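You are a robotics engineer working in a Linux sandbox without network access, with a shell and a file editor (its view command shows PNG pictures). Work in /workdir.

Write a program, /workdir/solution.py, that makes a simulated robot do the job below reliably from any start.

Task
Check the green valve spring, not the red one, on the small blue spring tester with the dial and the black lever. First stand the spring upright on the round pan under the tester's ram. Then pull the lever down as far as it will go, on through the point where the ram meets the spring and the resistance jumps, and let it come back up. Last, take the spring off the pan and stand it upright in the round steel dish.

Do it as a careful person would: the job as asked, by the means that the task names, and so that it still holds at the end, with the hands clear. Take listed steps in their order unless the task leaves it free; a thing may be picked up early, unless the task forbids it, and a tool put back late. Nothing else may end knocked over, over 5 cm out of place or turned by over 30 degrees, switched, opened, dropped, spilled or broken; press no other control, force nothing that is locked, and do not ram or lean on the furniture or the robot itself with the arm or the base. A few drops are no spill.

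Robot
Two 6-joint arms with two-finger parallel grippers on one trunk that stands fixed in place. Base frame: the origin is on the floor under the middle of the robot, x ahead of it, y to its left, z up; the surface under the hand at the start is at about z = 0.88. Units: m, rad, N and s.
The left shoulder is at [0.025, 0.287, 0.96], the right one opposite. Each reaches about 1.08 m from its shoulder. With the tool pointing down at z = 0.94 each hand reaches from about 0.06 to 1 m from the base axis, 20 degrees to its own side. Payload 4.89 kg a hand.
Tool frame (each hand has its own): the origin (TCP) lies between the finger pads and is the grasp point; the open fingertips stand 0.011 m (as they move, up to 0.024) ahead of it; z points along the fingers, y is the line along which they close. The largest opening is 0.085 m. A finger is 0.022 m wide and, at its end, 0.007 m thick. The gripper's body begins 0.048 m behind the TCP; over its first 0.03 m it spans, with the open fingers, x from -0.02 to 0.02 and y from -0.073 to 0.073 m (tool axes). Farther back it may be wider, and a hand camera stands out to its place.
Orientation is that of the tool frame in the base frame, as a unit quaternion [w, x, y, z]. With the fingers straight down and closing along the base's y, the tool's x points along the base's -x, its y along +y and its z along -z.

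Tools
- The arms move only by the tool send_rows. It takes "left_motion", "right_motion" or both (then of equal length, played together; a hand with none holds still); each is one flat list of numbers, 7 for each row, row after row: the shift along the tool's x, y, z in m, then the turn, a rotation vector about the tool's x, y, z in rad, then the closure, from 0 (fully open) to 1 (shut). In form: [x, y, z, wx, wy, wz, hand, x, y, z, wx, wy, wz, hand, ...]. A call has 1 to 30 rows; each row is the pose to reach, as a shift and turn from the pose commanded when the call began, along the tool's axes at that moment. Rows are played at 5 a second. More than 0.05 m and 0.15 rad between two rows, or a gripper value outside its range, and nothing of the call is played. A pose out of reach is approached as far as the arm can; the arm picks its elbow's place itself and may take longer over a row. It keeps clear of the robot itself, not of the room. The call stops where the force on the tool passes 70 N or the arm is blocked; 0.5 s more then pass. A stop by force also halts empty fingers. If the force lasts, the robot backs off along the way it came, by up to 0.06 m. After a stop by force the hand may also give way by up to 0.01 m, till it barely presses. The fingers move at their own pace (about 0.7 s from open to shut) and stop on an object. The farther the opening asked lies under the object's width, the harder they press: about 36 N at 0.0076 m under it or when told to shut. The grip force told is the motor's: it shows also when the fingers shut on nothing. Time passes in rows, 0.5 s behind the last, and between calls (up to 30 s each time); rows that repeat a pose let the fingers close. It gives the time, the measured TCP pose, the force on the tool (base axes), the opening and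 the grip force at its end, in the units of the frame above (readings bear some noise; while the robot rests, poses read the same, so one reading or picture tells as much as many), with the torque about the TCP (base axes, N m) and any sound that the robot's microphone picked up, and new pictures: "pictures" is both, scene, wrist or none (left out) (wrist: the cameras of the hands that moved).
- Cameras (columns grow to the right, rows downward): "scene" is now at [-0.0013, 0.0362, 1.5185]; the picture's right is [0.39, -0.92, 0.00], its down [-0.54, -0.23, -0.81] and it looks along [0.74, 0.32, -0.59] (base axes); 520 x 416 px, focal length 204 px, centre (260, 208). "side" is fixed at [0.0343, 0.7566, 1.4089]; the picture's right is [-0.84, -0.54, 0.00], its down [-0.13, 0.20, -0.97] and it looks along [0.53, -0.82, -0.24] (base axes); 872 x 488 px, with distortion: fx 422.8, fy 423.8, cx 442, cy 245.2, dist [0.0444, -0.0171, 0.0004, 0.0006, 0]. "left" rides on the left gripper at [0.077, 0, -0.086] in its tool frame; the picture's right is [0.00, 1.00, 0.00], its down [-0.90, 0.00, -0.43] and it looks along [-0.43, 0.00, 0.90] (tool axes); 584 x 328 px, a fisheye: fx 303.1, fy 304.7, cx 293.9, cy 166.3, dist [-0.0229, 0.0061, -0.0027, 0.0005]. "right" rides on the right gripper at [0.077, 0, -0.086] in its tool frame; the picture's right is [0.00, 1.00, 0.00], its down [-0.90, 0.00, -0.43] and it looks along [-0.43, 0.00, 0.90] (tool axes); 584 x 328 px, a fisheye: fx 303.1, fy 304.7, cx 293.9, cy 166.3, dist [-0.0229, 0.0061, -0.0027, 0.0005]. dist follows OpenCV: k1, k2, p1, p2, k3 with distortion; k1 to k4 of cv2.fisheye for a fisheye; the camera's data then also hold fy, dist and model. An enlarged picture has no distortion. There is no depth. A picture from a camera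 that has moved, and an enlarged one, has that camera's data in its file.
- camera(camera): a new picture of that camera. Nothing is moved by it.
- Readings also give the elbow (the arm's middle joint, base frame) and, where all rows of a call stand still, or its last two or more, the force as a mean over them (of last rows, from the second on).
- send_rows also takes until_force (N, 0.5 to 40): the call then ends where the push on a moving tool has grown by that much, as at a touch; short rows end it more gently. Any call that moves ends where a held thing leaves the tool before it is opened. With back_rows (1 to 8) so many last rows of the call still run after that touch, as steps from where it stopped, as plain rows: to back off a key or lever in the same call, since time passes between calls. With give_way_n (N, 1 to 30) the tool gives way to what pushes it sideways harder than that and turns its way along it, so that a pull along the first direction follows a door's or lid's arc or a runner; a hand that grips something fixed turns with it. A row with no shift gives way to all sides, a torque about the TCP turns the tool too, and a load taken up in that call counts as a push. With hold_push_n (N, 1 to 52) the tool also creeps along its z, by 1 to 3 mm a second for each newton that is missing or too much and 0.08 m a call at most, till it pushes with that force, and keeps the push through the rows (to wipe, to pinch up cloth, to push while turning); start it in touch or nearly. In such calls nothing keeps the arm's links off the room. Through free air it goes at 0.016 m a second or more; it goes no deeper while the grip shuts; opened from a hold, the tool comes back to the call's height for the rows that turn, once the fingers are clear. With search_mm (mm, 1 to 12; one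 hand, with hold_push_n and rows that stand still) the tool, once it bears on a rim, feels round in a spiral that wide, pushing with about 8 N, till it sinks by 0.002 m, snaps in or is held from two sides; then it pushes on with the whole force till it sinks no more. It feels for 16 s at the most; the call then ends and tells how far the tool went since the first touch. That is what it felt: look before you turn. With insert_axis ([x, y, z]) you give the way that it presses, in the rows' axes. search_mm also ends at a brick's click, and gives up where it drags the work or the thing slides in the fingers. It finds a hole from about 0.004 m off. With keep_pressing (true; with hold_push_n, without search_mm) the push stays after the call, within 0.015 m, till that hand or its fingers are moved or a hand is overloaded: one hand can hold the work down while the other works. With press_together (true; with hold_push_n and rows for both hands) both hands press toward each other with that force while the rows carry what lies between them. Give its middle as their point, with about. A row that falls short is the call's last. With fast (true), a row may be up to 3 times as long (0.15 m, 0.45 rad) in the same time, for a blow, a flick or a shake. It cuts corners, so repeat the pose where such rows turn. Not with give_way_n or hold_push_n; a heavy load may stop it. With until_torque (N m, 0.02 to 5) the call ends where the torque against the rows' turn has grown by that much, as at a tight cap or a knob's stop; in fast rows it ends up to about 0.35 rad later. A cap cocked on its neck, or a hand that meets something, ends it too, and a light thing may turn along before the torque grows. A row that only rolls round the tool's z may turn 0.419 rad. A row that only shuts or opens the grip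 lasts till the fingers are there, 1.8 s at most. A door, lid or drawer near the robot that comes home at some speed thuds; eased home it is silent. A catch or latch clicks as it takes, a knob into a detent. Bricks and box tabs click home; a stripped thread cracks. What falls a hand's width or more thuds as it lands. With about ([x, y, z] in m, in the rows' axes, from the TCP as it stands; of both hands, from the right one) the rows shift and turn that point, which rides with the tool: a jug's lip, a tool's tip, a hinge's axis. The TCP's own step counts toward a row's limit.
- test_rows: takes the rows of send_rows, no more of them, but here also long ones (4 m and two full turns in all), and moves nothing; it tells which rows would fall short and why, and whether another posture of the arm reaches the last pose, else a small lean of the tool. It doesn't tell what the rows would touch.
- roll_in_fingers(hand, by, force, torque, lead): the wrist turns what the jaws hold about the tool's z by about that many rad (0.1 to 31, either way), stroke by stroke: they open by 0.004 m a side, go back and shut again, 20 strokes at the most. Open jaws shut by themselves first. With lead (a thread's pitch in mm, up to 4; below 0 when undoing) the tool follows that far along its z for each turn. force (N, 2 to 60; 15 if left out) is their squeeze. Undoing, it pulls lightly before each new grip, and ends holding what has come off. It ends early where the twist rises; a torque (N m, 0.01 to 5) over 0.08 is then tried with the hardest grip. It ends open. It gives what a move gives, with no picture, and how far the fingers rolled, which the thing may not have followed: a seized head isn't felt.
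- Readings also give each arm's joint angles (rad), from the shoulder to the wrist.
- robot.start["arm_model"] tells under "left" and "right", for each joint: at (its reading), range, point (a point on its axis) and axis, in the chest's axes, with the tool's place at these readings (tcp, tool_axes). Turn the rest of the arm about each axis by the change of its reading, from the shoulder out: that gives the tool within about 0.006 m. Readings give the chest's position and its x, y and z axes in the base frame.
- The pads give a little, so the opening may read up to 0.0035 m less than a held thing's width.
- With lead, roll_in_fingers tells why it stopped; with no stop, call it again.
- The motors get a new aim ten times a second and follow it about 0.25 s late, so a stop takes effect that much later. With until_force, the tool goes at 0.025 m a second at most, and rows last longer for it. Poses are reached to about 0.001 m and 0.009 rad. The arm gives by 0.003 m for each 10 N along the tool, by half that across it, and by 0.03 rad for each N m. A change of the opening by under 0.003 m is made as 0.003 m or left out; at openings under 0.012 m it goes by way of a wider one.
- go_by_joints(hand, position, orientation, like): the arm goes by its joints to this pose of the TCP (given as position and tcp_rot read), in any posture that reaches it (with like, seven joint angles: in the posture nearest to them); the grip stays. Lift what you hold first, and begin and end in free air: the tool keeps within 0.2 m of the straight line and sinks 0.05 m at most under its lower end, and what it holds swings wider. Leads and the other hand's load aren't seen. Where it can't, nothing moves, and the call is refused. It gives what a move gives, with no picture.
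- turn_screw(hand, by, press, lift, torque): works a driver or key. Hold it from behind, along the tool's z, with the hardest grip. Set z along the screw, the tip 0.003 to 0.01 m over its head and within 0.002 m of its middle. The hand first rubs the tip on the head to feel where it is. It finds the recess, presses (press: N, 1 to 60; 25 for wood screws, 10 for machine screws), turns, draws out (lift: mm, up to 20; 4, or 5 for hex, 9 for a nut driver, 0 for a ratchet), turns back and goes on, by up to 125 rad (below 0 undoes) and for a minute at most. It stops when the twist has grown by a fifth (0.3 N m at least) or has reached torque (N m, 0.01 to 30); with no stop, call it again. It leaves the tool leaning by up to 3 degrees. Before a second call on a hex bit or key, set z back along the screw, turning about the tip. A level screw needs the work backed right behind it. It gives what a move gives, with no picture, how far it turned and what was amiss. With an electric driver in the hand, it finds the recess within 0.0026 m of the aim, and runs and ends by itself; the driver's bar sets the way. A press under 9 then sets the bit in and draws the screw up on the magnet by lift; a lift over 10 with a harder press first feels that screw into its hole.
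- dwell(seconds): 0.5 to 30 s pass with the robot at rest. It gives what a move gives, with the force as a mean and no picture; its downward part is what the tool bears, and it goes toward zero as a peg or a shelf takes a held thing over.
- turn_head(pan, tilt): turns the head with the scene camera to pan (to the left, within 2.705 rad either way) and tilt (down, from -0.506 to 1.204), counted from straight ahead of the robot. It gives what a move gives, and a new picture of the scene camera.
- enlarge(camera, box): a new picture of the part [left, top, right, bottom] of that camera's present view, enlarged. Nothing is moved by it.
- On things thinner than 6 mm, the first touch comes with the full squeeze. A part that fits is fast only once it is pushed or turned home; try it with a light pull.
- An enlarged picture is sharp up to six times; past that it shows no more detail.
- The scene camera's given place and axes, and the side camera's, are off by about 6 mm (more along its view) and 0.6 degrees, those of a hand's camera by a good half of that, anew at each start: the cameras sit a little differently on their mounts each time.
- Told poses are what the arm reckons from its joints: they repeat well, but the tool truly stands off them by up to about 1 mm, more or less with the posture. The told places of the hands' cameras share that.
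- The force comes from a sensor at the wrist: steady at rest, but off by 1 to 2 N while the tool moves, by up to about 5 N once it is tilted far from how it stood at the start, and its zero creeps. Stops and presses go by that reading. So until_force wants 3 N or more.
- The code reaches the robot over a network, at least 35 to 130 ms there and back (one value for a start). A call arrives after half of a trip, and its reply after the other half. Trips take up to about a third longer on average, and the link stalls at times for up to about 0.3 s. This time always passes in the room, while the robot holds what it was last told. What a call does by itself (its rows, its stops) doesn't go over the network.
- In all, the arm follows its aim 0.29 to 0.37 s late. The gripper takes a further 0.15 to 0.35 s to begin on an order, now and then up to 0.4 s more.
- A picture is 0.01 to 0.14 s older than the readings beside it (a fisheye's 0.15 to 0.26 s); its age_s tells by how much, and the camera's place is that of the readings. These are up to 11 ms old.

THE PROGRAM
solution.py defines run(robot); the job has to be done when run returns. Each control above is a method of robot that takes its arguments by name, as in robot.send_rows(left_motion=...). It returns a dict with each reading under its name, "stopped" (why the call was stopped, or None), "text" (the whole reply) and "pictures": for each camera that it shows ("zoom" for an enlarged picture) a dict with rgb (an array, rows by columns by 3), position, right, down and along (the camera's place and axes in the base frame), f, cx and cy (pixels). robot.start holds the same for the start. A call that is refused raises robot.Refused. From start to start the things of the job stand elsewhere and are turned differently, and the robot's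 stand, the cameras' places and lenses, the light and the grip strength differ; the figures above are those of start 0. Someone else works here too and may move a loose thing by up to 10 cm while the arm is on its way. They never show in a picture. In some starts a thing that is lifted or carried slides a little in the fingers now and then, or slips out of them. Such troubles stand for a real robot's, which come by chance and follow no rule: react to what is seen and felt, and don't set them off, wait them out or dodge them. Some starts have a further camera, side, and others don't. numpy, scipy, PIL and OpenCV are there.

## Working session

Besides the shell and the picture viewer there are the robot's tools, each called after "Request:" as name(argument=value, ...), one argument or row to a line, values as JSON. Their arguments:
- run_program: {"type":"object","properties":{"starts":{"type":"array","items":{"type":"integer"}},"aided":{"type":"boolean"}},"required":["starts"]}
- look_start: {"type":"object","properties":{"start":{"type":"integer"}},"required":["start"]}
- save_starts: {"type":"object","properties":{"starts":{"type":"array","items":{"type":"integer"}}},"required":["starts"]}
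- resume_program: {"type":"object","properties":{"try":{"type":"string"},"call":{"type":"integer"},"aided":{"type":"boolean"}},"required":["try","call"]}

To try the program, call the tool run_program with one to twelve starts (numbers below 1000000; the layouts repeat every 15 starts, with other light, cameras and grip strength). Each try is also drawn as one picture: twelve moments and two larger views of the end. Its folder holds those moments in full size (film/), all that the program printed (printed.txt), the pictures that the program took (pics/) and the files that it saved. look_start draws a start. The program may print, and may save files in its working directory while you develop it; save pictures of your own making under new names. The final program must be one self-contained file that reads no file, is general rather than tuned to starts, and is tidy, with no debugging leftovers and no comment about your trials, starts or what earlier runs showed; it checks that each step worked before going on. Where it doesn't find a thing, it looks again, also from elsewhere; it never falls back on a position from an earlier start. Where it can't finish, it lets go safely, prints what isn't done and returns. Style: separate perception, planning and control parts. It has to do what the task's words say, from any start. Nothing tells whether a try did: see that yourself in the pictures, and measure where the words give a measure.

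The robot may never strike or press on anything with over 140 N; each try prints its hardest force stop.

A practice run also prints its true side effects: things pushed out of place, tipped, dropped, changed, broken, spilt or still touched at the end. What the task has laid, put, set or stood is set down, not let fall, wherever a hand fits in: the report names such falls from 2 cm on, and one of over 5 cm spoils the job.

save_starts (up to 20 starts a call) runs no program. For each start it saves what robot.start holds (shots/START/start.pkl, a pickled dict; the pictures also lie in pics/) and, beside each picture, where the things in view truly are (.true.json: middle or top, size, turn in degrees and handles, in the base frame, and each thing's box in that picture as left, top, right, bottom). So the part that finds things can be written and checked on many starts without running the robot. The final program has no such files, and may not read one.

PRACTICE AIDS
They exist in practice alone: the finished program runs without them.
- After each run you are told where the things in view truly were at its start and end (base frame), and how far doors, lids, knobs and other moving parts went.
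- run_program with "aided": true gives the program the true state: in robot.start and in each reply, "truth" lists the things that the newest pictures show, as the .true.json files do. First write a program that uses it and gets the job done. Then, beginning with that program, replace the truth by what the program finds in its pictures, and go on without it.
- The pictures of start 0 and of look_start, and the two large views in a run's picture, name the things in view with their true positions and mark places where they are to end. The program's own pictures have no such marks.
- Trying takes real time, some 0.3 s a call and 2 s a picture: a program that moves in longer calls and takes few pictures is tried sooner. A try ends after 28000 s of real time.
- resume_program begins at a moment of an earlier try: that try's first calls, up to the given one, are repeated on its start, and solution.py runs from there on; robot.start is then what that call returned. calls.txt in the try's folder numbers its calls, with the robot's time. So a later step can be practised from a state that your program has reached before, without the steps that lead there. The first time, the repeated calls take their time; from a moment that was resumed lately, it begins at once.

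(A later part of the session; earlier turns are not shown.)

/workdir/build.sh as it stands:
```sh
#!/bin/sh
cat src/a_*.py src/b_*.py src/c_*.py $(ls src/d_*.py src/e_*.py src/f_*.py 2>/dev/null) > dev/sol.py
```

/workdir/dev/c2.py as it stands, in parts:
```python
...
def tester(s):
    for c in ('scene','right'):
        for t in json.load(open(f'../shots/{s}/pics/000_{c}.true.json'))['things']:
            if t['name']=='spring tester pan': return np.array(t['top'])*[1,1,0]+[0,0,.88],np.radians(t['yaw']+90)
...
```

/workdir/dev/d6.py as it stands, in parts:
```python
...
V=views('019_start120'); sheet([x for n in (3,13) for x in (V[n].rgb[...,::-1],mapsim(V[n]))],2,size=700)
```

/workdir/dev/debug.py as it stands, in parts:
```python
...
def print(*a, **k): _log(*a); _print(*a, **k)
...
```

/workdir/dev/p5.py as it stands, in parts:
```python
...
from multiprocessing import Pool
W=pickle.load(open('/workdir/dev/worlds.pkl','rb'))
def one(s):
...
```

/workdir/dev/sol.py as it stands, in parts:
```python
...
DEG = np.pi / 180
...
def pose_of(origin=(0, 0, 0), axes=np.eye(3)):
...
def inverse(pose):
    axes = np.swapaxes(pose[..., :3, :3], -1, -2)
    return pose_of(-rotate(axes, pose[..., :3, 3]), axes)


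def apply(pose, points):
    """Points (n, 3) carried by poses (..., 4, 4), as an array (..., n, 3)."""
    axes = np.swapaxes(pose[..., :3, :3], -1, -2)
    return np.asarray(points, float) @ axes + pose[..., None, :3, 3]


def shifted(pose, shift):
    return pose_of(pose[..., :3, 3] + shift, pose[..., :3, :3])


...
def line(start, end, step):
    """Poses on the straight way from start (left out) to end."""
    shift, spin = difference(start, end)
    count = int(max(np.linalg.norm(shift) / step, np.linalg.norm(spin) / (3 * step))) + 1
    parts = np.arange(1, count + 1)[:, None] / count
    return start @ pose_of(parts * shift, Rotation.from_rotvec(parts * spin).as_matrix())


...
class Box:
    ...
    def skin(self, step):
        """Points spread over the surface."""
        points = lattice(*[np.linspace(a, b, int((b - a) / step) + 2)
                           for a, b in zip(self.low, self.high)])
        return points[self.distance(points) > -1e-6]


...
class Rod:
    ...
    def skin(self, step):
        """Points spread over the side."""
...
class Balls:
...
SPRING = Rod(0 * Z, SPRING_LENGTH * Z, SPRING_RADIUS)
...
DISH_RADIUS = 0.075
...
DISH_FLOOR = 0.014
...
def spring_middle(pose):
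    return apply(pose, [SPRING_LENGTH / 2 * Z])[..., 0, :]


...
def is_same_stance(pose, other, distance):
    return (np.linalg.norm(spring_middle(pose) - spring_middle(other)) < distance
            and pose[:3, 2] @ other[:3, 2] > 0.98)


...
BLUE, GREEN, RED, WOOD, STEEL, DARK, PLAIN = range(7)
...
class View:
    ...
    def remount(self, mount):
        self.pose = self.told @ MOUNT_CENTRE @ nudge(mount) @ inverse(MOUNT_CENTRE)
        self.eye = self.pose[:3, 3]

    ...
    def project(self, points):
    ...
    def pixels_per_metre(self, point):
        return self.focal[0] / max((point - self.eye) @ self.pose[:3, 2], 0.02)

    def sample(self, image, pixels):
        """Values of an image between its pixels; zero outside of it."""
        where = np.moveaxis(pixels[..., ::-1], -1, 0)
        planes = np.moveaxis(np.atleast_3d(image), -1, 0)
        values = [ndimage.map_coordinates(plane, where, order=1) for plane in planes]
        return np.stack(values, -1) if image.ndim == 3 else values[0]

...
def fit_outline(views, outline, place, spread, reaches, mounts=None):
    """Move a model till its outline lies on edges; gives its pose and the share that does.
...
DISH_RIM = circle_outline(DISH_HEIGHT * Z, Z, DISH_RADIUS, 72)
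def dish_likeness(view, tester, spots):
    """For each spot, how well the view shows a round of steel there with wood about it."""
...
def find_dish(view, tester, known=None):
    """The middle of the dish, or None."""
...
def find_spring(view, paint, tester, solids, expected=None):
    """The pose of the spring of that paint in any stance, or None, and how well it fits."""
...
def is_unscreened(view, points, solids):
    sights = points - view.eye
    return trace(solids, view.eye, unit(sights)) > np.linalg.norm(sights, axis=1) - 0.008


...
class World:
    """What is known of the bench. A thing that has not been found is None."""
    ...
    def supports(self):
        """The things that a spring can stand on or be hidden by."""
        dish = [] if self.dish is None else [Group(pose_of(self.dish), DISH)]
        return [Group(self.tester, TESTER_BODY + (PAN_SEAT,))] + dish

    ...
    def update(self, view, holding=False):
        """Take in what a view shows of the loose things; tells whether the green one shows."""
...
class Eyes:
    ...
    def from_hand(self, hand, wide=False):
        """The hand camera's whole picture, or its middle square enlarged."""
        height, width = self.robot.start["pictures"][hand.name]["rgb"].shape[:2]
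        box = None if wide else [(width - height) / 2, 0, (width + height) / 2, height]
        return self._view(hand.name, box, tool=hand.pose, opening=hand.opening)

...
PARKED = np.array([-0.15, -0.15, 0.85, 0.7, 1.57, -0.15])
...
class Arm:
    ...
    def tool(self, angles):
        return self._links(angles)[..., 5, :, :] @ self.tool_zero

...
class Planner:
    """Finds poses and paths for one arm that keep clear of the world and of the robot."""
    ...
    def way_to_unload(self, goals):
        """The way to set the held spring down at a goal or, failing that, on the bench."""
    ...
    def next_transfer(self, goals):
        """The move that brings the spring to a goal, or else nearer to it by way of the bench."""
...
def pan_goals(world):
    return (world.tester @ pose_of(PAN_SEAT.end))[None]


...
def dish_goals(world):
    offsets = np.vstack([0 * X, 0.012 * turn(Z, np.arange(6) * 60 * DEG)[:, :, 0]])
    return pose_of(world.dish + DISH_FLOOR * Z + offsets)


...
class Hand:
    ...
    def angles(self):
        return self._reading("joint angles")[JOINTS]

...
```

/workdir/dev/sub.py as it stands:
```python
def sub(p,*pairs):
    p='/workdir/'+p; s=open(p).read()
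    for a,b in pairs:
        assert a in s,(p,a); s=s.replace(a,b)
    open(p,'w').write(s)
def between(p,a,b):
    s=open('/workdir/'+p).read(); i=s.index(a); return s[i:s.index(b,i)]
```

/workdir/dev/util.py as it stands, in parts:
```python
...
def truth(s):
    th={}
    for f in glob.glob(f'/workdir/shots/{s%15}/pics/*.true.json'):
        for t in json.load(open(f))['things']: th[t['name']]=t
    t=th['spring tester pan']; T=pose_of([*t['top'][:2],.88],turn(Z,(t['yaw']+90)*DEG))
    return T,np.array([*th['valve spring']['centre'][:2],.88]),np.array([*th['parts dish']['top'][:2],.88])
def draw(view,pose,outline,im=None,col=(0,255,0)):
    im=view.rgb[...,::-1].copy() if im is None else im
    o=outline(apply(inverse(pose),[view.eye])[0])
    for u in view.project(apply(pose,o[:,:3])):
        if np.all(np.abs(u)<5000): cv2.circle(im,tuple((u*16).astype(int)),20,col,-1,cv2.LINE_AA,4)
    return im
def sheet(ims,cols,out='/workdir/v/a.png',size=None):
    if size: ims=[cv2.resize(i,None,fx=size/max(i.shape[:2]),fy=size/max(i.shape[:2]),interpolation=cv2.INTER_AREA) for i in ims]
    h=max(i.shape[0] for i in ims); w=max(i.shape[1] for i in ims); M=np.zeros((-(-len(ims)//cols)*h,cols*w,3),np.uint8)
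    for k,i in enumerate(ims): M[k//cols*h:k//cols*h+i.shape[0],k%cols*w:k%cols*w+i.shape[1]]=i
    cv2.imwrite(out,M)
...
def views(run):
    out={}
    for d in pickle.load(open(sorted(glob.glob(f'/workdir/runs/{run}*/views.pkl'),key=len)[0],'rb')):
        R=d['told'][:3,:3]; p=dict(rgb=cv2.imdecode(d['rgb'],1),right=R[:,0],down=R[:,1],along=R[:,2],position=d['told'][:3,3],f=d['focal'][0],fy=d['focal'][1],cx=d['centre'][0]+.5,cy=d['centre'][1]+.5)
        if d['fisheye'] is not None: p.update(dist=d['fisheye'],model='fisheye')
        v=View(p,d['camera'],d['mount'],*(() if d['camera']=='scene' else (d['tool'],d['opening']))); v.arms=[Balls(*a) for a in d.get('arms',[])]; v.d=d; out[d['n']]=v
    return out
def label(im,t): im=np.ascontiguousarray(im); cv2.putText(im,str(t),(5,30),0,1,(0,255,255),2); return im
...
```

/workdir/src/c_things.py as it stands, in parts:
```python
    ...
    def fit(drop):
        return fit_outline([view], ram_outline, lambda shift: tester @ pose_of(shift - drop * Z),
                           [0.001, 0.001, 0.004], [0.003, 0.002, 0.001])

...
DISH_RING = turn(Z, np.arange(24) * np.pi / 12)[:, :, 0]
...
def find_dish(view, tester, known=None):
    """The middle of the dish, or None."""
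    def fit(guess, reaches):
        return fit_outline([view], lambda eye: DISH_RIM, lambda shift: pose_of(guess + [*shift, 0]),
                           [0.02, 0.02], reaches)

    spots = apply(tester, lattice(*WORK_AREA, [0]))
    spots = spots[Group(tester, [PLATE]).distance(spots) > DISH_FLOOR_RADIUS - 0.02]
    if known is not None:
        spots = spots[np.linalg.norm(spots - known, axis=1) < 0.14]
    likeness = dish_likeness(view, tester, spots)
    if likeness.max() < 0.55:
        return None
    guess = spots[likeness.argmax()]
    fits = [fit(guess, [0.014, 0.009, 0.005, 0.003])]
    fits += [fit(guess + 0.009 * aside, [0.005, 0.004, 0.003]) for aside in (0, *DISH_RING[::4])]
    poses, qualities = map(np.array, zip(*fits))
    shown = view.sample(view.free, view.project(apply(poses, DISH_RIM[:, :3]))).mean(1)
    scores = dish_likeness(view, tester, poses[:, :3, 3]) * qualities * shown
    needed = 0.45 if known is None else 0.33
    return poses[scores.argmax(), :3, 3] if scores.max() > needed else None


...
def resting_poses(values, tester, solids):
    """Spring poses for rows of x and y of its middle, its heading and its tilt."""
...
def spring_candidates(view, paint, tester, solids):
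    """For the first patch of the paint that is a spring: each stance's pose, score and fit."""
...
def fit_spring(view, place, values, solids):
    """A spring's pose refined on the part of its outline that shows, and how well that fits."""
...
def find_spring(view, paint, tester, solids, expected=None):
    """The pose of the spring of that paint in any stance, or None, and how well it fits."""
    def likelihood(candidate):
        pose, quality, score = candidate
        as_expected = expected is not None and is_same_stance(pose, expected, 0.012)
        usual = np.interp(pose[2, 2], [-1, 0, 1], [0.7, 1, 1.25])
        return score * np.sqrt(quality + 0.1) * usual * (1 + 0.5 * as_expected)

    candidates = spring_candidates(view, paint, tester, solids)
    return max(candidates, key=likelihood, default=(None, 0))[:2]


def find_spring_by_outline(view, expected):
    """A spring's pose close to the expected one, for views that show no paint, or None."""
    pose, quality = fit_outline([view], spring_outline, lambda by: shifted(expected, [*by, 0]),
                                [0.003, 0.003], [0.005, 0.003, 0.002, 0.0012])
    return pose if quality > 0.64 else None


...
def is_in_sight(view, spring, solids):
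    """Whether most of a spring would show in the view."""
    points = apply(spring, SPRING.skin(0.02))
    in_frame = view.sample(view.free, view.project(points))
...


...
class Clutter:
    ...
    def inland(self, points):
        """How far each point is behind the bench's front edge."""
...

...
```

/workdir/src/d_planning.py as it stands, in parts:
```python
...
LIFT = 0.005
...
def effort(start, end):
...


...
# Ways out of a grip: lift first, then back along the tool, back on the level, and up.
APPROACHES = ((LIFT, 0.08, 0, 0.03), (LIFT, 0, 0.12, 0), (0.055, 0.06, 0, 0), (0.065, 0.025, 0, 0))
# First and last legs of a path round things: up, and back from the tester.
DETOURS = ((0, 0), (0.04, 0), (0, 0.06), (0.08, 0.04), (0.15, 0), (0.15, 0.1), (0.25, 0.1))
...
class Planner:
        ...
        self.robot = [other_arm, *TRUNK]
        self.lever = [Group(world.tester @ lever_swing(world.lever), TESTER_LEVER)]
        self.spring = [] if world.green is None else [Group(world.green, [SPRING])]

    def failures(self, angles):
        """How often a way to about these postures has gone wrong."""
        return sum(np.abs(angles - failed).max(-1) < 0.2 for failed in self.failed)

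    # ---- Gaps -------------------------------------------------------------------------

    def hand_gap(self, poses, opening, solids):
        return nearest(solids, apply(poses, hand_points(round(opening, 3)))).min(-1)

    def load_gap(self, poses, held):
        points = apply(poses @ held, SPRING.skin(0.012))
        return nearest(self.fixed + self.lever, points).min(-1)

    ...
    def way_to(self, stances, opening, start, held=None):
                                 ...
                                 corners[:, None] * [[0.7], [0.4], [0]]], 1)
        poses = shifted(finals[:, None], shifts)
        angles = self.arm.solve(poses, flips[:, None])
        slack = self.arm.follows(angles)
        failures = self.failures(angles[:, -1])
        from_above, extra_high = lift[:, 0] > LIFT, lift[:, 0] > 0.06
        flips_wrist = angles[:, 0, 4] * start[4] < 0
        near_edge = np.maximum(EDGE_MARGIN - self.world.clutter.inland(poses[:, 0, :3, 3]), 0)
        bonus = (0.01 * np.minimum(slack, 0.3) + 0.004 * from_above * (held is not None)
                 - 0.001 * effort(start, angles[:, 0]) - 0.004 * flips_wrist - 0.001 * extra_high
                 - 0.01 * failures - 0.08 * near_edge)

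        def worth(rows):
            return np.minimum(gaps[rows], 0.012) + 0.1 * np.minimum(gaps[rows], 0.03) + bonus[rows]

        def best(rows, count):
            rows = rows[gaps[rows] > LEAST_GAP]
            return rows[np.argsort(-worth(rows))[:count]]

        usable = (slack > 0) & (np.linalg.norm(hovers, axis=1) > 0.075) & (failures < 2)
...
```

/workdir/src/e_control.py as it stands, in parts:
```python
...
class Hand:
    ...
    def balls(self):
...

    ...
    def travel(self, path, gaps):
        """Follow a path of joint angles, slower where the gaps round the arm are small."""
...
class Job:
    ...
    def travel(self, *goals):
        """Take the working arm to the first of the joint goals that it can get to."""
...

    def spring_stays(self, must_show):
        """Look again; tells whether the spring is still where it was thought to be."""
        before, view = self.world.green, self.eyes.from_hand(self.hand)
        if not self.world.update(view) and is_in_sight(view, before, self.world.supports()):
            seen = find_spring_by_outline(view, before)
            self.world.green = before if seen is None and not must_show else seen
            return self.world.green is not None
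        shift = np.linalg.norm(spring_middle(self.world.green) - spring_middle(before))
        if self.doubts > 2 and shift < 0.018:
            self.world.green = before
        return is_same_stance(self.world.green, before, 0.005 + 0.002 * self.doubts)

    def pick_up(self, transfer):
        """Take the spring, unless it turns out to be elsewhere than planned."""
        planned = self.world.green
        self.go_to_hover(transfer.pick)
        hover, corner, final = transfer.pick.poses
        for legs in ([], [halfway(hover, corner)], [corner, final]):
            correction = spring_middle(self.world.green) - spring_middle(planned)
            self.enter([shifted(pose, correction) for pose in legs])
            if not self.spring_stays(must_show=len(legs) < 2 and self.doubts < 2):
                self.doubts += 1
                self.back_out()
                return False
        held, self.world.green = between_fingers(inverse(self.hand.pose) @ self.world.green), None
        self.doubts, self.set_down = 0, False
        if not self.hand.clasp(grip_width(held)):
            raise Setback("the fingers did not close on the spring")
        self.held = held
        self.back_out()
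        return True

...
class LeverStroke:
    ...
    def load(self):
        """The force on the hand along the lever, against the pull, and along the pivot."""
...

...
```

```bash
cd /workdir; grep -v "aim\|travel" runs/023_start135/log.txt | cut -c1-150 | grep " D \[\|UNSURE\|unload\|grip\|feel\|#114"; sed -n 1,54p src/b_shapes.py; cd dev; python -c "
from util import *
print(truth(135))"
```

```text
[  3   0.0]  see#3 scene G (array([ 0.579, -0.045,  0.906]), 1) R [ 0.503 -0.105  0.906] D [0.548 0.19  0.903]
[ 22  25.4]  see#10 scene G (array([ 0.576, -0.051,  0.899]), 1) R [ 0.5   -0.111  0.899] D [0.543 0.187 0.896]
[ 22  25.4]  see#14 scene G (array([ 0.576, -0.051,  0.899]), 1) R [ 0.5   -0.111  0.899] D [0.545 0.187 0.896]
[ 22  25.4]  see#18 scene G (array([ 0.576, -0.051,  0.899]), 1) R [ 0.5   -0.112  0.899] D [0.555 0.185 0.896]
[ 22  25.4]  see#22 scene G (array([ 0.576, -0.051,  0.899]), 1) R [ 0.5   -0.112  0.899] D [0.542 0.19  0.896]
[ 22  25.4]  see#13 left G (array([ 0.579, -0.05 ,  0.899]), 1) R [ 0.502 -0.11   0.899] D [0.547 0.187 0.896]
[ 22  25.4]  see#17 left G (array([ 0.579, -0.049,  0.899]), 1) R [ 0.502 -0.11   0.899] D [0.547 0.186 0.896]
[ 22  25.4]  see#21 left G (array([ 0.579, -0.049,  0.899]), 1) R [ 0.501 -0.11   0.899] D [0.56  0.171 0.896]
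[ 35  71.1] grip True c [-5.7  0.  12.5] pitch 23.5 true [] w 0.0357
[ 35  71.1] unload 0.2s at [0.695 0.101 0.994] z [ 0.9  -0.17 -0.4 ] y [-0.18 -0.98  0.  ] open 56 worth 10.0 q5 -1.7
[ 37  76.1] grip True c [-5.5  0.  11.4] pitch 22.7 true [] w 0.0357
[ 39  80.1] grip True c [-6.9  0.  12.9] pitch 20.5 true [] w 0.0357
[ 41  87.2] feel True left 33.7 F [ 1.  -0.2  4.3] T [ 0.13  0.59 -0.01]
[101 218.3] grip True c [-14.9   0.   14.8] pitch 18.3 true [] w 0.0357
[101 218.3] unload 0.5s at [0.563 0.171 0.931] z [ 0.95 -0.   -0.31] y [-0. -1.  0.] open 56 worth 12.6 q5 -2.0
[103 221.4] grip True c [-14.6   0.   14.5] pitch 18.1 true [] w 0.0357
[105 224.6] grip True c [-14.9   0.   14.5] pitch 18.1 true [] w 0.0357
[108 234.9] feel True left 33.6 F [ 1.2 -0.1  3.7] T [ 0.    0.56 -0.01]
[114 243.1]  see#114 left G (array([0.571, 0.17 , 0.913]), 1) R - D -
# ======================================================================================
# Shapes of the things and of the hand
# ======================================================================================

BENCH_HEIGHT = 0.88  # nominal; the fit of the tester gives the real one

# The spring's frame: origin under its foot, z up to its steel cap.
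SPRING_RADIUS = 0.018
SPRING_LENGTH = 0.0485
SPRING_DISC = 0.0035
CAP_HOLE_RADIUS = 0.004
COIL_RADIUS = 0.0172
SPRING = Rod(0 * Z, SPRING_LENGTH * Z, SPRING_RADIUS)
UPSIDE_DOWN = pose_of(SPRING_LENGTH * Z, turn(Y, np.pi))

# The dish's frame: origin on the bench under its middle.
DISH_RADIUS = 0.075
DISH_HEIGHT = 0.041
DISH_FLOOR = 0.014
DISH_FLOOR_RADIUS = 0.064
DISH = (Rod(0 * Z, DISH_FLOOR * Z, DISH_FLOOR_RADIUS),
        Rod(0 * Z, 0.028 * Z, DISH_RADIUS - 0.002, DISH_FLOOR_RADIUS + 0.002),
        Rod(0.028 * Z, DISH_HEIGHT * Z, DISH_RADIUS, DISH_FLOOR_RADIUS + 0.004))

# The tester's frame: origin on the bench under the pan, x to its back, z up.
PLATE = Box((-0.084, -0.09, 0.0), (0.144, 0.09, 0.005))
BASE = Box((-0.06, -0.065, 0.0), (0.115, 0.065, 0.07))
HEAD = Box((-0.025, -0.03, 0.2165), (0.11, 0.03, 0.276))
CASTING_FILLET = 0.008
PAN = Rod(0.07 * Z, 0.0795 * Z, 0.04)
PAN_SEAT = Rod(PAN.start, 0.085 * Z, PAN.radius)  # a spring's foot rests at its top
RAM_FOOT = Rod(0.156 * Z, 0.163 * Z, 0.0335)
RAM = Rod(0.163 * Z, 0.31 * Z, 0.009)
RAM_TRAVEL = 0.04
COLUMN = Rod(np.array([0.085, 0, 0.07]), np.array([0.085, 0, 0.3]), 0.016)
DIAL = Rod(np.array([-0.059, 0, 0.037]), np.array([-0.067, 0, 0.0394]), 0.034)
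DIAL_FACE_RADIUS = 0.03
PIVOT = np.array([0.015, -0.046, 0.25])
HUB = Rod(PIVOT + 0.02 * Y, PIVOT - 0.012 * Y, 0.015)
LEVER_RISE = 55 * DEG
LEVER_TRAVEL = 75 * DEG
LEVER_REST = turn(Y, LEVER_RISE) @ -X
LEVER_SHAFT = Rod(PIVOT, PIVOT + 0.12 * LEVER_REST, 0.008)
LEVER_HANDLE = Rod(PIVOT + 0.115 * LEVER_REST, PIVOT + 0.2 * LEVER_REST, 0.0135)
TESTER_BACK = 0.15
TESTER_BODY = (PLATE, BASE, HEAD, PAN, RAM_FOOT, RAM, COLUMN, DIAL, HUB)
TESTER_LEVER = (LEVER_SHAFT, LEVER_HANDLE)

# The robot's beam and camera mast in the base frame, and its hand in the tool frame.
TRUNK = (Box((-0.2, -0.58, 0.0), (0.2, 0.58, 0.82)), Rod(0.8 * Z, 1.65 * Z, 0.09))
FULL_OPENING = 0.085
OPEN_PAD = Box((-0.011, 0.0425, -0.0265), (0.011, 0.0492, 0.011))
HAND_CAMERA = pose_of((0.077, 0, -0.086),
                      np.column_stack([Y, unit((-0.9, 0, -0.43)), unit((-0.43, 0, 0.9))]))
(array([[1.   , 0.   , 0.   , 0.705],
       [0.   , 1.   , 0.   , 0.1  ],
       [0.   , 0.   , 1.   , 0.88 ],
       [0.   , 0.   , 0.   , 1.   ]]), array([ 0.58, -0.05,  0.88]), array([0.548, 0.186, 0.88 ]))
```

```bash
cd /workdir/dev; cat d6.py; cat > d7.py <<'EOF'
from util import *
ims=[]
for a in sys.argv[1:]:
    r,ns=a.split(':'); V=views(r); s=int(r.split('start')[1]); T,g,di=truth(s)
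    T=V[max(V)].d['tester']; di[2]=T[2,3]
    for n in ns.split(','):
        v=V[int(n)]
        if v.camera!='scene': v.remount(V[max(k for k in V if V[k].camera==v.camera)].d['mount'])
        p=find_dish(v,T,di); im=draw(v,pose_of(di),lambda e:DISH_RIM)
        pose,q=fit_outline([v],lambda e:DISH_RIM,lambda sh:pose_of(di+[*sh,0]),[.02,.02],[.005,.004,.003])
        print(n,p,pose[:3,3],q,dish_likeness(v,T,pose[None,:3,3]))
        if p is not None: im=draw(v,pose_of(p),lambda e:DISH_RIM,im,(0,0,255))
        c=v.project(di+.03*Z); h=.13*v.pixels_per_metre(di); k=200/h
        ims.append(label(cv2.warpAffine(im,np.array([[k,0,200-k*c[0]],[0,k,200-k*c[1]]]),(400,400),flags=cv2.INTER_CUBIC),n))
sheet(ims,3)
EOF
python d7.py 023_start135:18,21,17,101,103,105
```

```text
from util import *
from multiprocessing import Pool
runs=[os.path.basename(r) for r in sorted(glob.glob('/workdir/runs/01[5-9]_start*')+glob.glob('/workdir/runs/02*_start*'))]
def one(r):
    s=int(r.split('start')[1]); T,g,di=truth(s); w,V=run_world(r); out=[]
    for n in sorted(V):
        v=V[n]
        if n>22 or not (v.d['wide'] or n==3) or (v.camera=='scene' and n!=3): continue
        sp=di+[0,0,w.tester[2,3]-.88]+lattice(*[np.linspace(-.012,.012,5)]*2,[0]); p=find_dish(v,w.tester)
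        out.append('%s%.2f%s'%(v.camera[0],dish_likeness(v,w.tester,sp).max(),'-' if p is None else '+' if np.linalg.norm((p-di)[:2])<.012 else '!'))
    return r,' '.join(out)
for r in Pool(2).map(one,runs,1): print(*r)
V=views('019_start120'); sheet([x for n in (3,13) for x in (V[n].rgb[...,::-1],mapsim(V[n]))],2,size=700)
18 [0.5577 0.1937 0.8816] [0.5556 0.1922 0.8816] 0.9027777910232544 [0.7524]
21 [0.5601 0.171  0.8816] [0.5457 0.186  0.8816] 0.975109875202179 [0.6574]
17 [0.5474 0.1863 0.8816] [0.5474 0.1861 0.8816] 0.8795532584190369 [0.8523]
101 None [0.548  0.186  0.8816] 0.0 [0.0013]
103 None [0.5463 0.184  0.8816] 0.6428571343421936 [0.123]
105 None [0.544  0.1852 0.8816] 0.5 [0.019]
```

View /workdir/v/a.png

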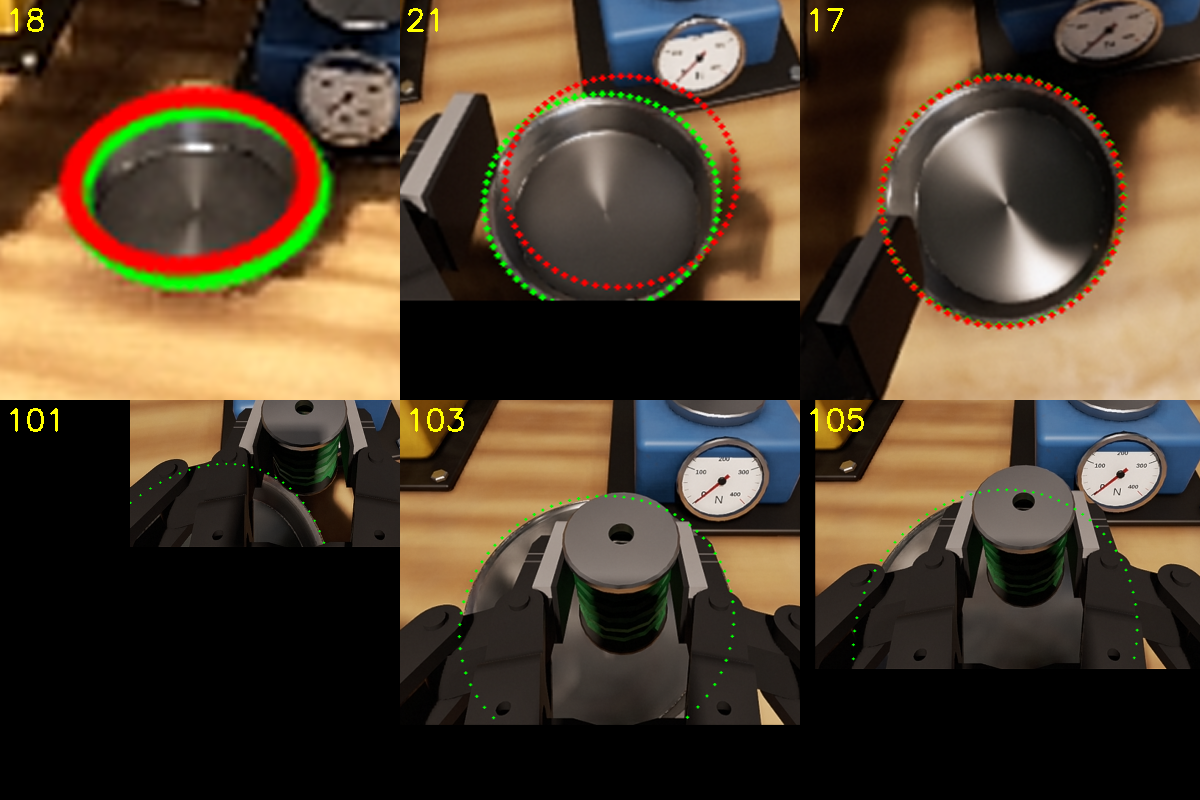

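```bash
cd /workdir/dev; cat > s10.py <<'EOF'
from util import *
import re
from multiprocessing import Pool
runs=[os.path.basename(r) for r in sorted(glob.glob('/workdir/runs/019_start*')+glob.glob('/workdir/runs/023_start*'))]
def one(r):
    V=views(r); out=[]; L=open(f'/workdir/runs/{r}/log.txt').read().split('\n')
    ns=[n for n in sorted(V) if n>22 and V[n].camera!='scene' and V[n].d['held'] is None and not V[n].d['wide']]
    prev=None
    for n in ns:
        v=V[n]; w=World(v.d['tester'],dish=v.d['dish'])
        near=prev is not None and np.linalg.norm(spring_middle(prev)-v.tool[:3,3])<0.035
        nxt=[m for m in ns if m>n][:1]
        if not near and not (nxt and nxt[0]-n<=3): prev=None; continue
        p,q=find_spring(v,GREEN,w.tester,w.supports(),prev)
        if near:
            pts=apply(prev,SPRING.skin(0.02)); sight=np.mean(is_unscreened(v,pts,w.supports())*v.sample(v.free,v.project(pts)))
            po,qo=fit_outline([v],spring_outline,lambda by:shifted(prev,[*by,0]),[.003,.003],[.005,.003,.002,.0012])
            d=None if p is None else round(1e3*np.linalg.norm(spring_middle(p)-spring_middle(prev)),1)
            if p is None or d>3 or not is_same_stance(p,prev,1):
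                out.append('%s #%d up%.0f shift %s same %s q %.2f | sight %.2f outline q %.2f shift %.1f'%(r,n,prev[2,2],d,p is not None and is_same_stance(p,prev,1),q,sight,qo,1e3*np.linalg.norm(po[:3,3]-prev[:3,3])))
            prev=None
        else: prev=p if p is not None else prev
    return out
for o in Pool(2).map(one,runs,1):
    for l in o: print(l)
EOF
timeout 570 python s10.py
```

```text
019_start111 #96 up1 shift None same False q 0.00 | sight 0.14 outline q 0.08 shift 0.4
019_start111 #123 up1 shift None same False q 0.00 | sight 1.00 outline q 0.78 shift 0.1
019_start112 #96 up1 shift None same False q 0.00 | sight 0.23 outline q 0.23 shift 1.0
019_start113 #97 up1 shift None same False q 0.00 | sight 0.00 outline q 0.09 shift 2.3
019_start113 #122 up1 shift None same False q 0.00 | sight 1.00 outline q 0.92 shift 0.5
019_start117 #30 up1 shift None same False q 0.00 | sight 1.00 outline q 0.96 shift 0.4
019_start117 #120 up1 shift 9.2 same True q 0.41 | sight 0.18 outline q 0.15 shift 2.7
019_start117 #132 up1 shift 6.8 same True q 0.61 | sight 0.27 outline q 0.23 shift 1.1
019_start118 #95 up1 shift 3.3 same True q 0.44 | sight 0.29 outline q 0.25 shift 0.5
019_start126 #94 up1 shift None same False q 0.00 | sight 0.14 outline q 0.12 shift 0.6
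019_start126 #121 up1 shift None same False q 0.00 | sight 1.00 outline q 0.64 shift 0.9
023_start132 #30 up1 shift None same False q 0.00 | sight 1.00 outline q 0.93 shift 0.7
023_start132 #50 up0 shift 5.2 same True q 0.47 | sight 1.00 outline q 0.55 shift 1.7
023_start132 #60 up0 shift 3.8 same True q 0.53 | sight 1.00 outline q 0.54 shift 1.3
023_start132 #226 up0 shift 12.0 same True q 0.33 | sight 1.00 outline q 0.54 shift 2.5
023_start132 #238 up0 shift 17.6 same True q 0.42 | sight 1.00 outline q 0.53 shift 0.7
023_start132 #250 up0 shift 11.9 same True q 0.28 | sight 1.00 outline q 0.56 shift 0.9
023_start136 #96 up1 shift None same False q 0.00 | sight 0.18 outline q 0.18 shift 0.7
023_start137 #95 up1 shift 40.9 same False q 0.00 | sight 0.18 outline q 0.17 shift 0.4
023_start137 #110 up1 shift 27.1 same True q 0.58 | sight 0.11 outline q 0.12 shift 0.5
023_start137 #122 up1 shift 29.8 same True q 0.63 | sight 0.14 outline q 0.13 shift 0.4
023_start137 #134 up1 shift 26.8 same True q 0.49 | sight 0.14 outline q 0.12 shift 0.6
023_start137 #146 up1 shift 27.7 same True q 0.56 | sight 0.14 outline q 0.13 shift 0.6
023_start137 #158 up1 shift 19.4 same False q 0.52 | sight 0.09 outline q 0.13 shift 0.7
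023_start137 #187 up1 shift 18.7 same False q 0.78 | sight 0.18 outline q 0.30 shift 0.8
023_start137 #205 up1 shift 11.9 same True q 0.47 | sight 0.11 outline q 0.19 shift 0.9
023_start138 #72 up0 shift 3.4 same True q 0.58 | sight 1.00 outline q 0.54 shift 1.2
023_start139 #96 up1 shift None same False q 0.00 | sight 0.18 outline q 0.16 shift 0.7
023_start141 #30 up1 shift None same False q 0.00 | sight 1.00 outline q 0.77 shift 0.5
023_start141 #98 up1 shift None same False q 0.00 | sight 0.18 outline q 0.20 shift 0.5
```

```bash
cd /workdir; cp -r src dev/src_023; python - <<'EOF'
import sys; sys.path.insert(0,'dev')
from sub import *
sub('src/c_things.py',
('''    fits += [fit(guess + 0.009 * aside, [0.005, 0.004, 0.003]) for aside in (0, *DISH_RING[::4])]
''','''    starts = [guess, *(guess + 0.009 * DISH_RING[::4])]
    starts += [] if known is None else [np.array([*known[:2], guess[2]])]
    fits += [fit(start, [0.005, 0.004, 0.003]) for start in starts]
'''),
('''    candidates = spring_candidates(view, paint, tester, solids)
    return max(candidates, key=likelihood, default=(None, 0))[:2]
''','''    candidates = spring_candidates(view, paint, tester, solids)
    best = max(candidates, key=likelihood, default=(None, 0))[:2]
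    if not candidates or expected is None or not is_same_stance(best[0], expected, 0.03):
        return best
    x, y, z = expected[:3, 2]
    values = np.array([*spring_middle(expected)[:2], np.arctan2(y, x), np.arctan2(np.hypot(x, y), z)])
    again = fit_spring(view, lambda values: resting_poses(values, tester, solids), values, solids)
    return again if again[1] > best[1] + 0.03 else best
'''))
EOF
./build.sh; cd dev; timeout 570 python s10.py
```

```text
019_start111 #96 up1 shift None same False q 0.00 | sight 0.14 outline q 0.08 shift 0.4
019_start111 #123 up1 shift None same False q 0.00 | sight 1.00 outline q 0.78 shift 0.1
019_start112 #96 up1 shift None same False q 0.00 | sight 0.23 outline q 0.23 shift 1.0
019_start113 #97 up1 shift None same False q 0.00 | sight 0.00 outline q 0.09 shift 2.3
019_start113 #122 up1 shift None same False q 0.00 | sight 1.00 outline q 0.92 shift 0.5
019_start117 #30 up1 shift None same False q 0.00 | sight 1.00 outline q 0.96 shift 0.4
019_start117 #120 up1 shift 9.2 same True q 0.41 | sight 0.18 outline q 0.15 shift 2.7
019_start117 #132 up1 shift 6.8 same True q 0.61 | sight 0.27 outline q 0.23 shift 1.1
019_start126 #94 up1 shift None same False q 0.00 | sight 0.14 outline q 0.12 shift 0.6
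019_start126 #121 up1 shift None same False q 0.00 | sight 1.00 outline q 0.64 shift 0.9
023_start132 #30 up1 shift None same False q 0.00 | sight 1.00 outline q 0.93 shift 0.7
023_start132 #60 up0 shift 3.8 same True q 0.53 | sight 1.00 outline q 0.54 shift 1.3
023_start132 #250 up0 shift 13.6 same False q 0.38 | sight 1.00 outline q 0.53 shift 1.9
023_start136 #96 up1 shift None same False q 0.00 | sight 0.18 outline q 0.18 shift 0.7
023_start137 #95 up1 shift 40.9 same False q 0.00 | sight 0.18 outline q 0.17 shift 0.4
023_start137 #110 up1 shift 27.1 same True q 0.58 | sight 0.11 outline q 0.12 shift 0.5
023_start137 #122 up1 shift 29.8 same True q 0.63 | sight 0.14 outline q 0.13 shift 0.4
023_start137 #134 up1 shift 26.8 same True q 0.49 | sight 0.14 outline q 0.12 shift 0.6
023_start137 #146 up1 shift 27.7 same True q 0.56 | sight 0.14 outline q 0.13 shift 0.6
023_start137 #158 up1 shift 19.4 same False q 0.52 | sight 0.09 outline q 0.13 shift 0.7
023_start137 #187 up1 shift 18.7 same False q 0.78 | sight 0.18 outline q 0.30 shift 0.8
023_start137 #205 up1 shift 11.9 same True q 0.47 | sight 0.11 outline q 0.19 shift 0.9
023_start138 #72 up0 shift 3.4 same True q 0.58 | sight 1.00 outline q 0.54 shift 1.2
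023_start139 #96 up1 shift None same False q 0.00 | sight 0.18 outline q 0.16 shift 0.7
023_start141 #30 up1 shift None same False q 0.00 | sight 1.00 outline q 0.77 shift 0.5
023_start141 #98 up1 shift None same False q 0.00 | sight 0.18 outline q 0.20 shift 0.5
```

```bash
cd /workdir; python - <<'EOF'
import sys; sys.path.insert(0,'dev')
from sub import *
sub('src/e_control.py',
('''    def spring_stays(self, must_show):
        """Look again; tells whether the spring is still where it was thought to be."""
        before, view = self.world.green, self.eyes.from_hand(self.hand)
        if not self.world.update(view) and is_in_sight(view, before, self.world.supports()):
            seen = find_spring_by_outline(view, before)
''','''    def spring_stays(self, close_up):
        """Look again; tells whether the spring is still where it was thought to be."""
        before, view = self.world.green, self.eyes.from_hand(self.hand)
        in_sight = is_in_sight(view, before, self.world.supports())
        if close_up and not in_sight:  # the sliver that shows from under the ram would mislead
            return True
        if not self.world.update(view) and in_sight:
            seen, must_show = find_spring_by_outline(view, before), not close_up and self.doubts < 2
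'''),
('''self.spring_stays(must_show=len(legs) < 2 and self.doubts < 2)''','''self.spring_stays(close_up=len(legs) == 2)'''))
sub('src/c_things.py',
('''    x, y, z = expected[:3, 2]
    values = np.array([*spring_middle(expected)[:2], np.arctan2(y, x), np.arctan2(np.hypot(x, y), z)])
    again = fit_spring(view, lambda values: resting_poses(values, tester, solids), values, solids)
''','''    middle, (x, y, z) = spring_middle(expected), expected[:3, 2]
    start = np.array([*middle[:2], np.arctan2(y, x), np.arctan2(np.hypot(x, y), z)])
    again = fit_spring(view, lambda values: resting_poses(values, tester, solids), start, solids)
'''))
EOF
./build.sh; cd dev; cat > p6.py <<'EOF'
from util import *
from multiprocessing import Pool
W=pickle.load(open('/workdir/dev/worlds.pkl','rb'))
def one(s):
    w0,A=W[s]; w=replace(w0); out=[s]
    n=min(A,key=lambda n:np.linalg.norm(A[n].points[0]-w.tester[:3,3])); o=A[[m for m in A if m!=n][0]]; ob=Balls(o.balls(PARKED),o.ball_radii); q=np.array([.3,.1,1.8,.2,-1.8,0])
    w.green=pan_goals(w)[0]; arm=A[n]
    for leg in range(2):
        t=Planner(w,arm,q,ob).next_transfer(dish_goals(w))
        if t is None: out.append(None); break
        held=inverse(t.pick.poses[-1])@w.green; g=w.green; w.green=None
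        P=Planner(w,arm,t.pick.angles,ob,held); way=P.way_to_unload(dish_goals(w) if t.direct else t.goals); path,gaps=P.travel(way.angles,.035)
        tools=np.vstack([arm.tool(path),line(way.poses[0],way.poses[1],.005)]); foot=(tools@held)[:,:3,3]; d=np.linalg.norm((foot-w.dish)[:,:2],axis=1); h=foot[:,2]-w.dish[2]-DISH_FLOOR
        ds=np.r_[0,np.linalg.norm(np.diff(foot,axis=0),axis=1)]; bad=(d<DISH_RADIUS+.005)&(h>.047)
        out.append('\n   %s pitch %.0f head %.0f worth %.0f/%.0f lift %.0f hover d %.0f h %.0f | len %.0f over %.0f hmax %.0f inland %.0f'%('dish ' if t.direct else 'bench',np.arcsin(-t.pick.poses[-1][2,2])/DEG,np.arctan2(way.poses[-1][1,2],way.poses[-1][0,2])/DEG,t.pick.worth*1e3,way.worth*1e3,1e3*(way.poses[1]-way.poses[2])[2,3],1e3*d[len(path)-1],1e3*h[len(path)-1],1e3*ds.sum(),1e3*ds[bad].sum(),1e3*h[bad].max(initial=0),1e3*w.clutter.inland(foot).min()))
        if t.direct: break
        w.green=way.poses[-1]@held; q=way.angles
    return out
for r in Pool(2).map(one,range(15),1): print(*r)
EOF
timeout 570 python p6.py
```

```text
0 
   dish  pitch 20 head -0 worth 7/13 lift 55 hover d 44 h 76 | len 169 over 169 hmax 78 inland 165
1 
   dish  pitch 20 head 60 worth 7/13 lift 55 hover d 44 h 76 | len 248 over 113 hmax 76 inland 177
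2 
   dish  pitch 20 head 60 worth 7/13 lift 55 hover d 44 h 75 | len 165 over 129 hmax 75 inland 178
3 
   dish  pitch 20 head 60 worth 7/13 lift 55 hover d 44 h 76 | len 227 over 128 hmax 76 inland 143
4 
   dish  pitch 20 head -0 worth 7/13 lift 55 hover d 44 h 76 | len 161 over 161 hmax 76 inland 155
5 
   dish  pitch 20 head -0 worth 7/12 lift 55 hover d 44 h 76 | len 222 over 141 hmax 79 inland 221
6 
   dish  pitch 20 head 0 worth 6/12 lift 55 hover d 44 h 76 | len 266 over 149 hmax 94 inland 128
7 
   dish  pitch 20 head 60 worth 7/13 lift 55 hover d 44 h 76 | len 211 over 127 hmax 76 inland 163
8 
   dish  pitch 20 head 60 worth 7/12 lift 55 hover d 44 h 76 | len 269 over 104 hmax 76 inland 236
9 
   dish  pitch 20 head 60 worth 7/13 lift 55 hover d 44 h 76 | len 296 over 129 hmax 76 inland 108
10 
   dish  pitch 20 head 60 worth 7/12 lift 55 hover d 44 h 76 | len 262 over 109 hmax 76 inland 218
11 
   dish  pitch 20 head 60 worth 7/12 lift 55 hover d 44 h 76 | len 303 over 115 hmax 76 inland 169
12 
   dish  pitch 20 head 60 worth 7/13 lift 55 hover d 44 h 76 | len 237 over 125 hmax 76 inland 140
13 
   dish  pitch 20 head 60 worth 7/13 lift 55 hover d 44 h 75 | len 307 over 118 hmax 75 inland 155
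14 
   dish  pitch 20 head 60 worth 7/13 lift 55 hover d 44 h 76 | len 303 over 121 hmax 76 inland 108
```

```bash
cd /workdir; python - <<'EOF'
import sys; sys.path.insert(0,'dev')
from sub import *
sub('src/d_planning.py',
('''APPROACHES = ((LIFT, 0.08, 0, 0.03), (LIFT, 0, 0.12, 0), (0.055, 0.06, 0, 0), (0.065, 0.025, 0, 0))
''','''APPROACHES = ((LIFT, 0.08, 0, 0.03), (LIFT, 0, 0.12, 0), (0.042, 0, 0.1, 0), (0.055, 0.06, 0, 0),
              (0.065, 0.025, 0, 0))
'''),
('''        bonus = (0.01 * np.minimum(slack, 0.3) + 0.004 * from_above * (held is not None)
                 - 0.001 * effort(start, angles[:, 0]) - 0.004 * flips_wrist - 0.001 * extra_high
                 - 0.01 * failures - 0.08 * near_edge)
''','''        bonus = (0.01 * np.minimum(slack, 0.3) + 0.004 * from_above * (held is not None)
                 - 0.001 * effort(start, angles[:, 0]) - 0.004 * flips_wrist - 0.001 * extra_high
                 - 0.01 * failures - 0.08 * near_edge - 0.005 * self.is_high_over_dish(poses[:, 0]))
'''),
('''    # ---- Gaps ---''','''    def is_high_over_dish(self, poses):
        """Where a spring that slipped from the fingers would fall far into the dish."""
        offsets = poses[..., :3, 3] - self.world.dish
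        return (np.linalg.norm(offsets[..., :2], axis=-1) < DISH_RADIUS + 0.012) & (offsets[..., 2] > 0.105)

    # ---- Gaps ---'''))
EOF
./build.sh; cd dev; sed -i 's/(h>.047)/(h>.06)/' p6.py; timeout 570 python p6.py
```

```text
0 
   dish  pitch 20 head -0 worth 7/12 lift 42 hover d 82 h 42 | len 293 over 119 hmax 114 inland 127
1 
   dish  pitch 20 head 60 worth 7/13 lift 42 hover d 82 h 42 | len 265 over 0 hmax 0 inland 158
2 
   dish  pitch 20 head 60 worth 7/12 lift 42 hover d 82 h 42 | len 245 over 44 hmax 79 inland 159
3 
   dish  pitch 20 head 60 worth 7/12 lift 42 hover d 82 h 42 | len 301 over 4 hmax 76 inland 124
4 
   dish  pitch 20 head -0 worth 6/12 lift 42 hover d 82 h 42 | len 290 over 135 hmax 122 inland 117
5 
   dish  pitch 20 head -0 worth 7/12 lift 42 hover d 82 h 42 | len 272 over 8 hmax 61 inland 184
6 
   dish  pitch 20 head -10 worth 6/10 lift 42 hover d 82 h 42 | len 336 over 65 hmax 83 inland 91
7 
   dish  pitch 20 head 60 worth 7/12 lift 42 hover d 82 h 42 | len 283 over 8 hmax 76 inland 144
8 
   dish  pitch 20 head 60 worth 7/12 lift 42 hover d 82 h 42 | len 276 over 0 hmax 0 inland 217
9 
   dish  pitch 20 head 60 worth 7/11 lift 42 hover d 82 h 42 | len 366 over 0 hmax 0 inland 89
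10 
   dish  pitch 20 head 60 worth 7/13 lift 42 hover d 82 h 42 | len 272 over 0 hmax 0 inland 199
11 
   dish  pitch 20 head 60 worth 7/13 lift 42 hover d 82 h 42 | len 316 over 0 hmax 0 inland 150
12 
   dish  pitch 20 head 60 worth 7/13 lift 42 hover d 82 h 42 | len 267 over 0 hmax 0 inland 121
13 
   dish  pitch 20 head 60 worth 7/13 lift 42 hover d 82 h 42 | len 323 over 0 hmax 0 inland 136
14 
   dish  pitch 20 head 70 worth 7/12 lift 42 hover d 82 h 42 | len 362 over 0 hmax 0 inland 104
```

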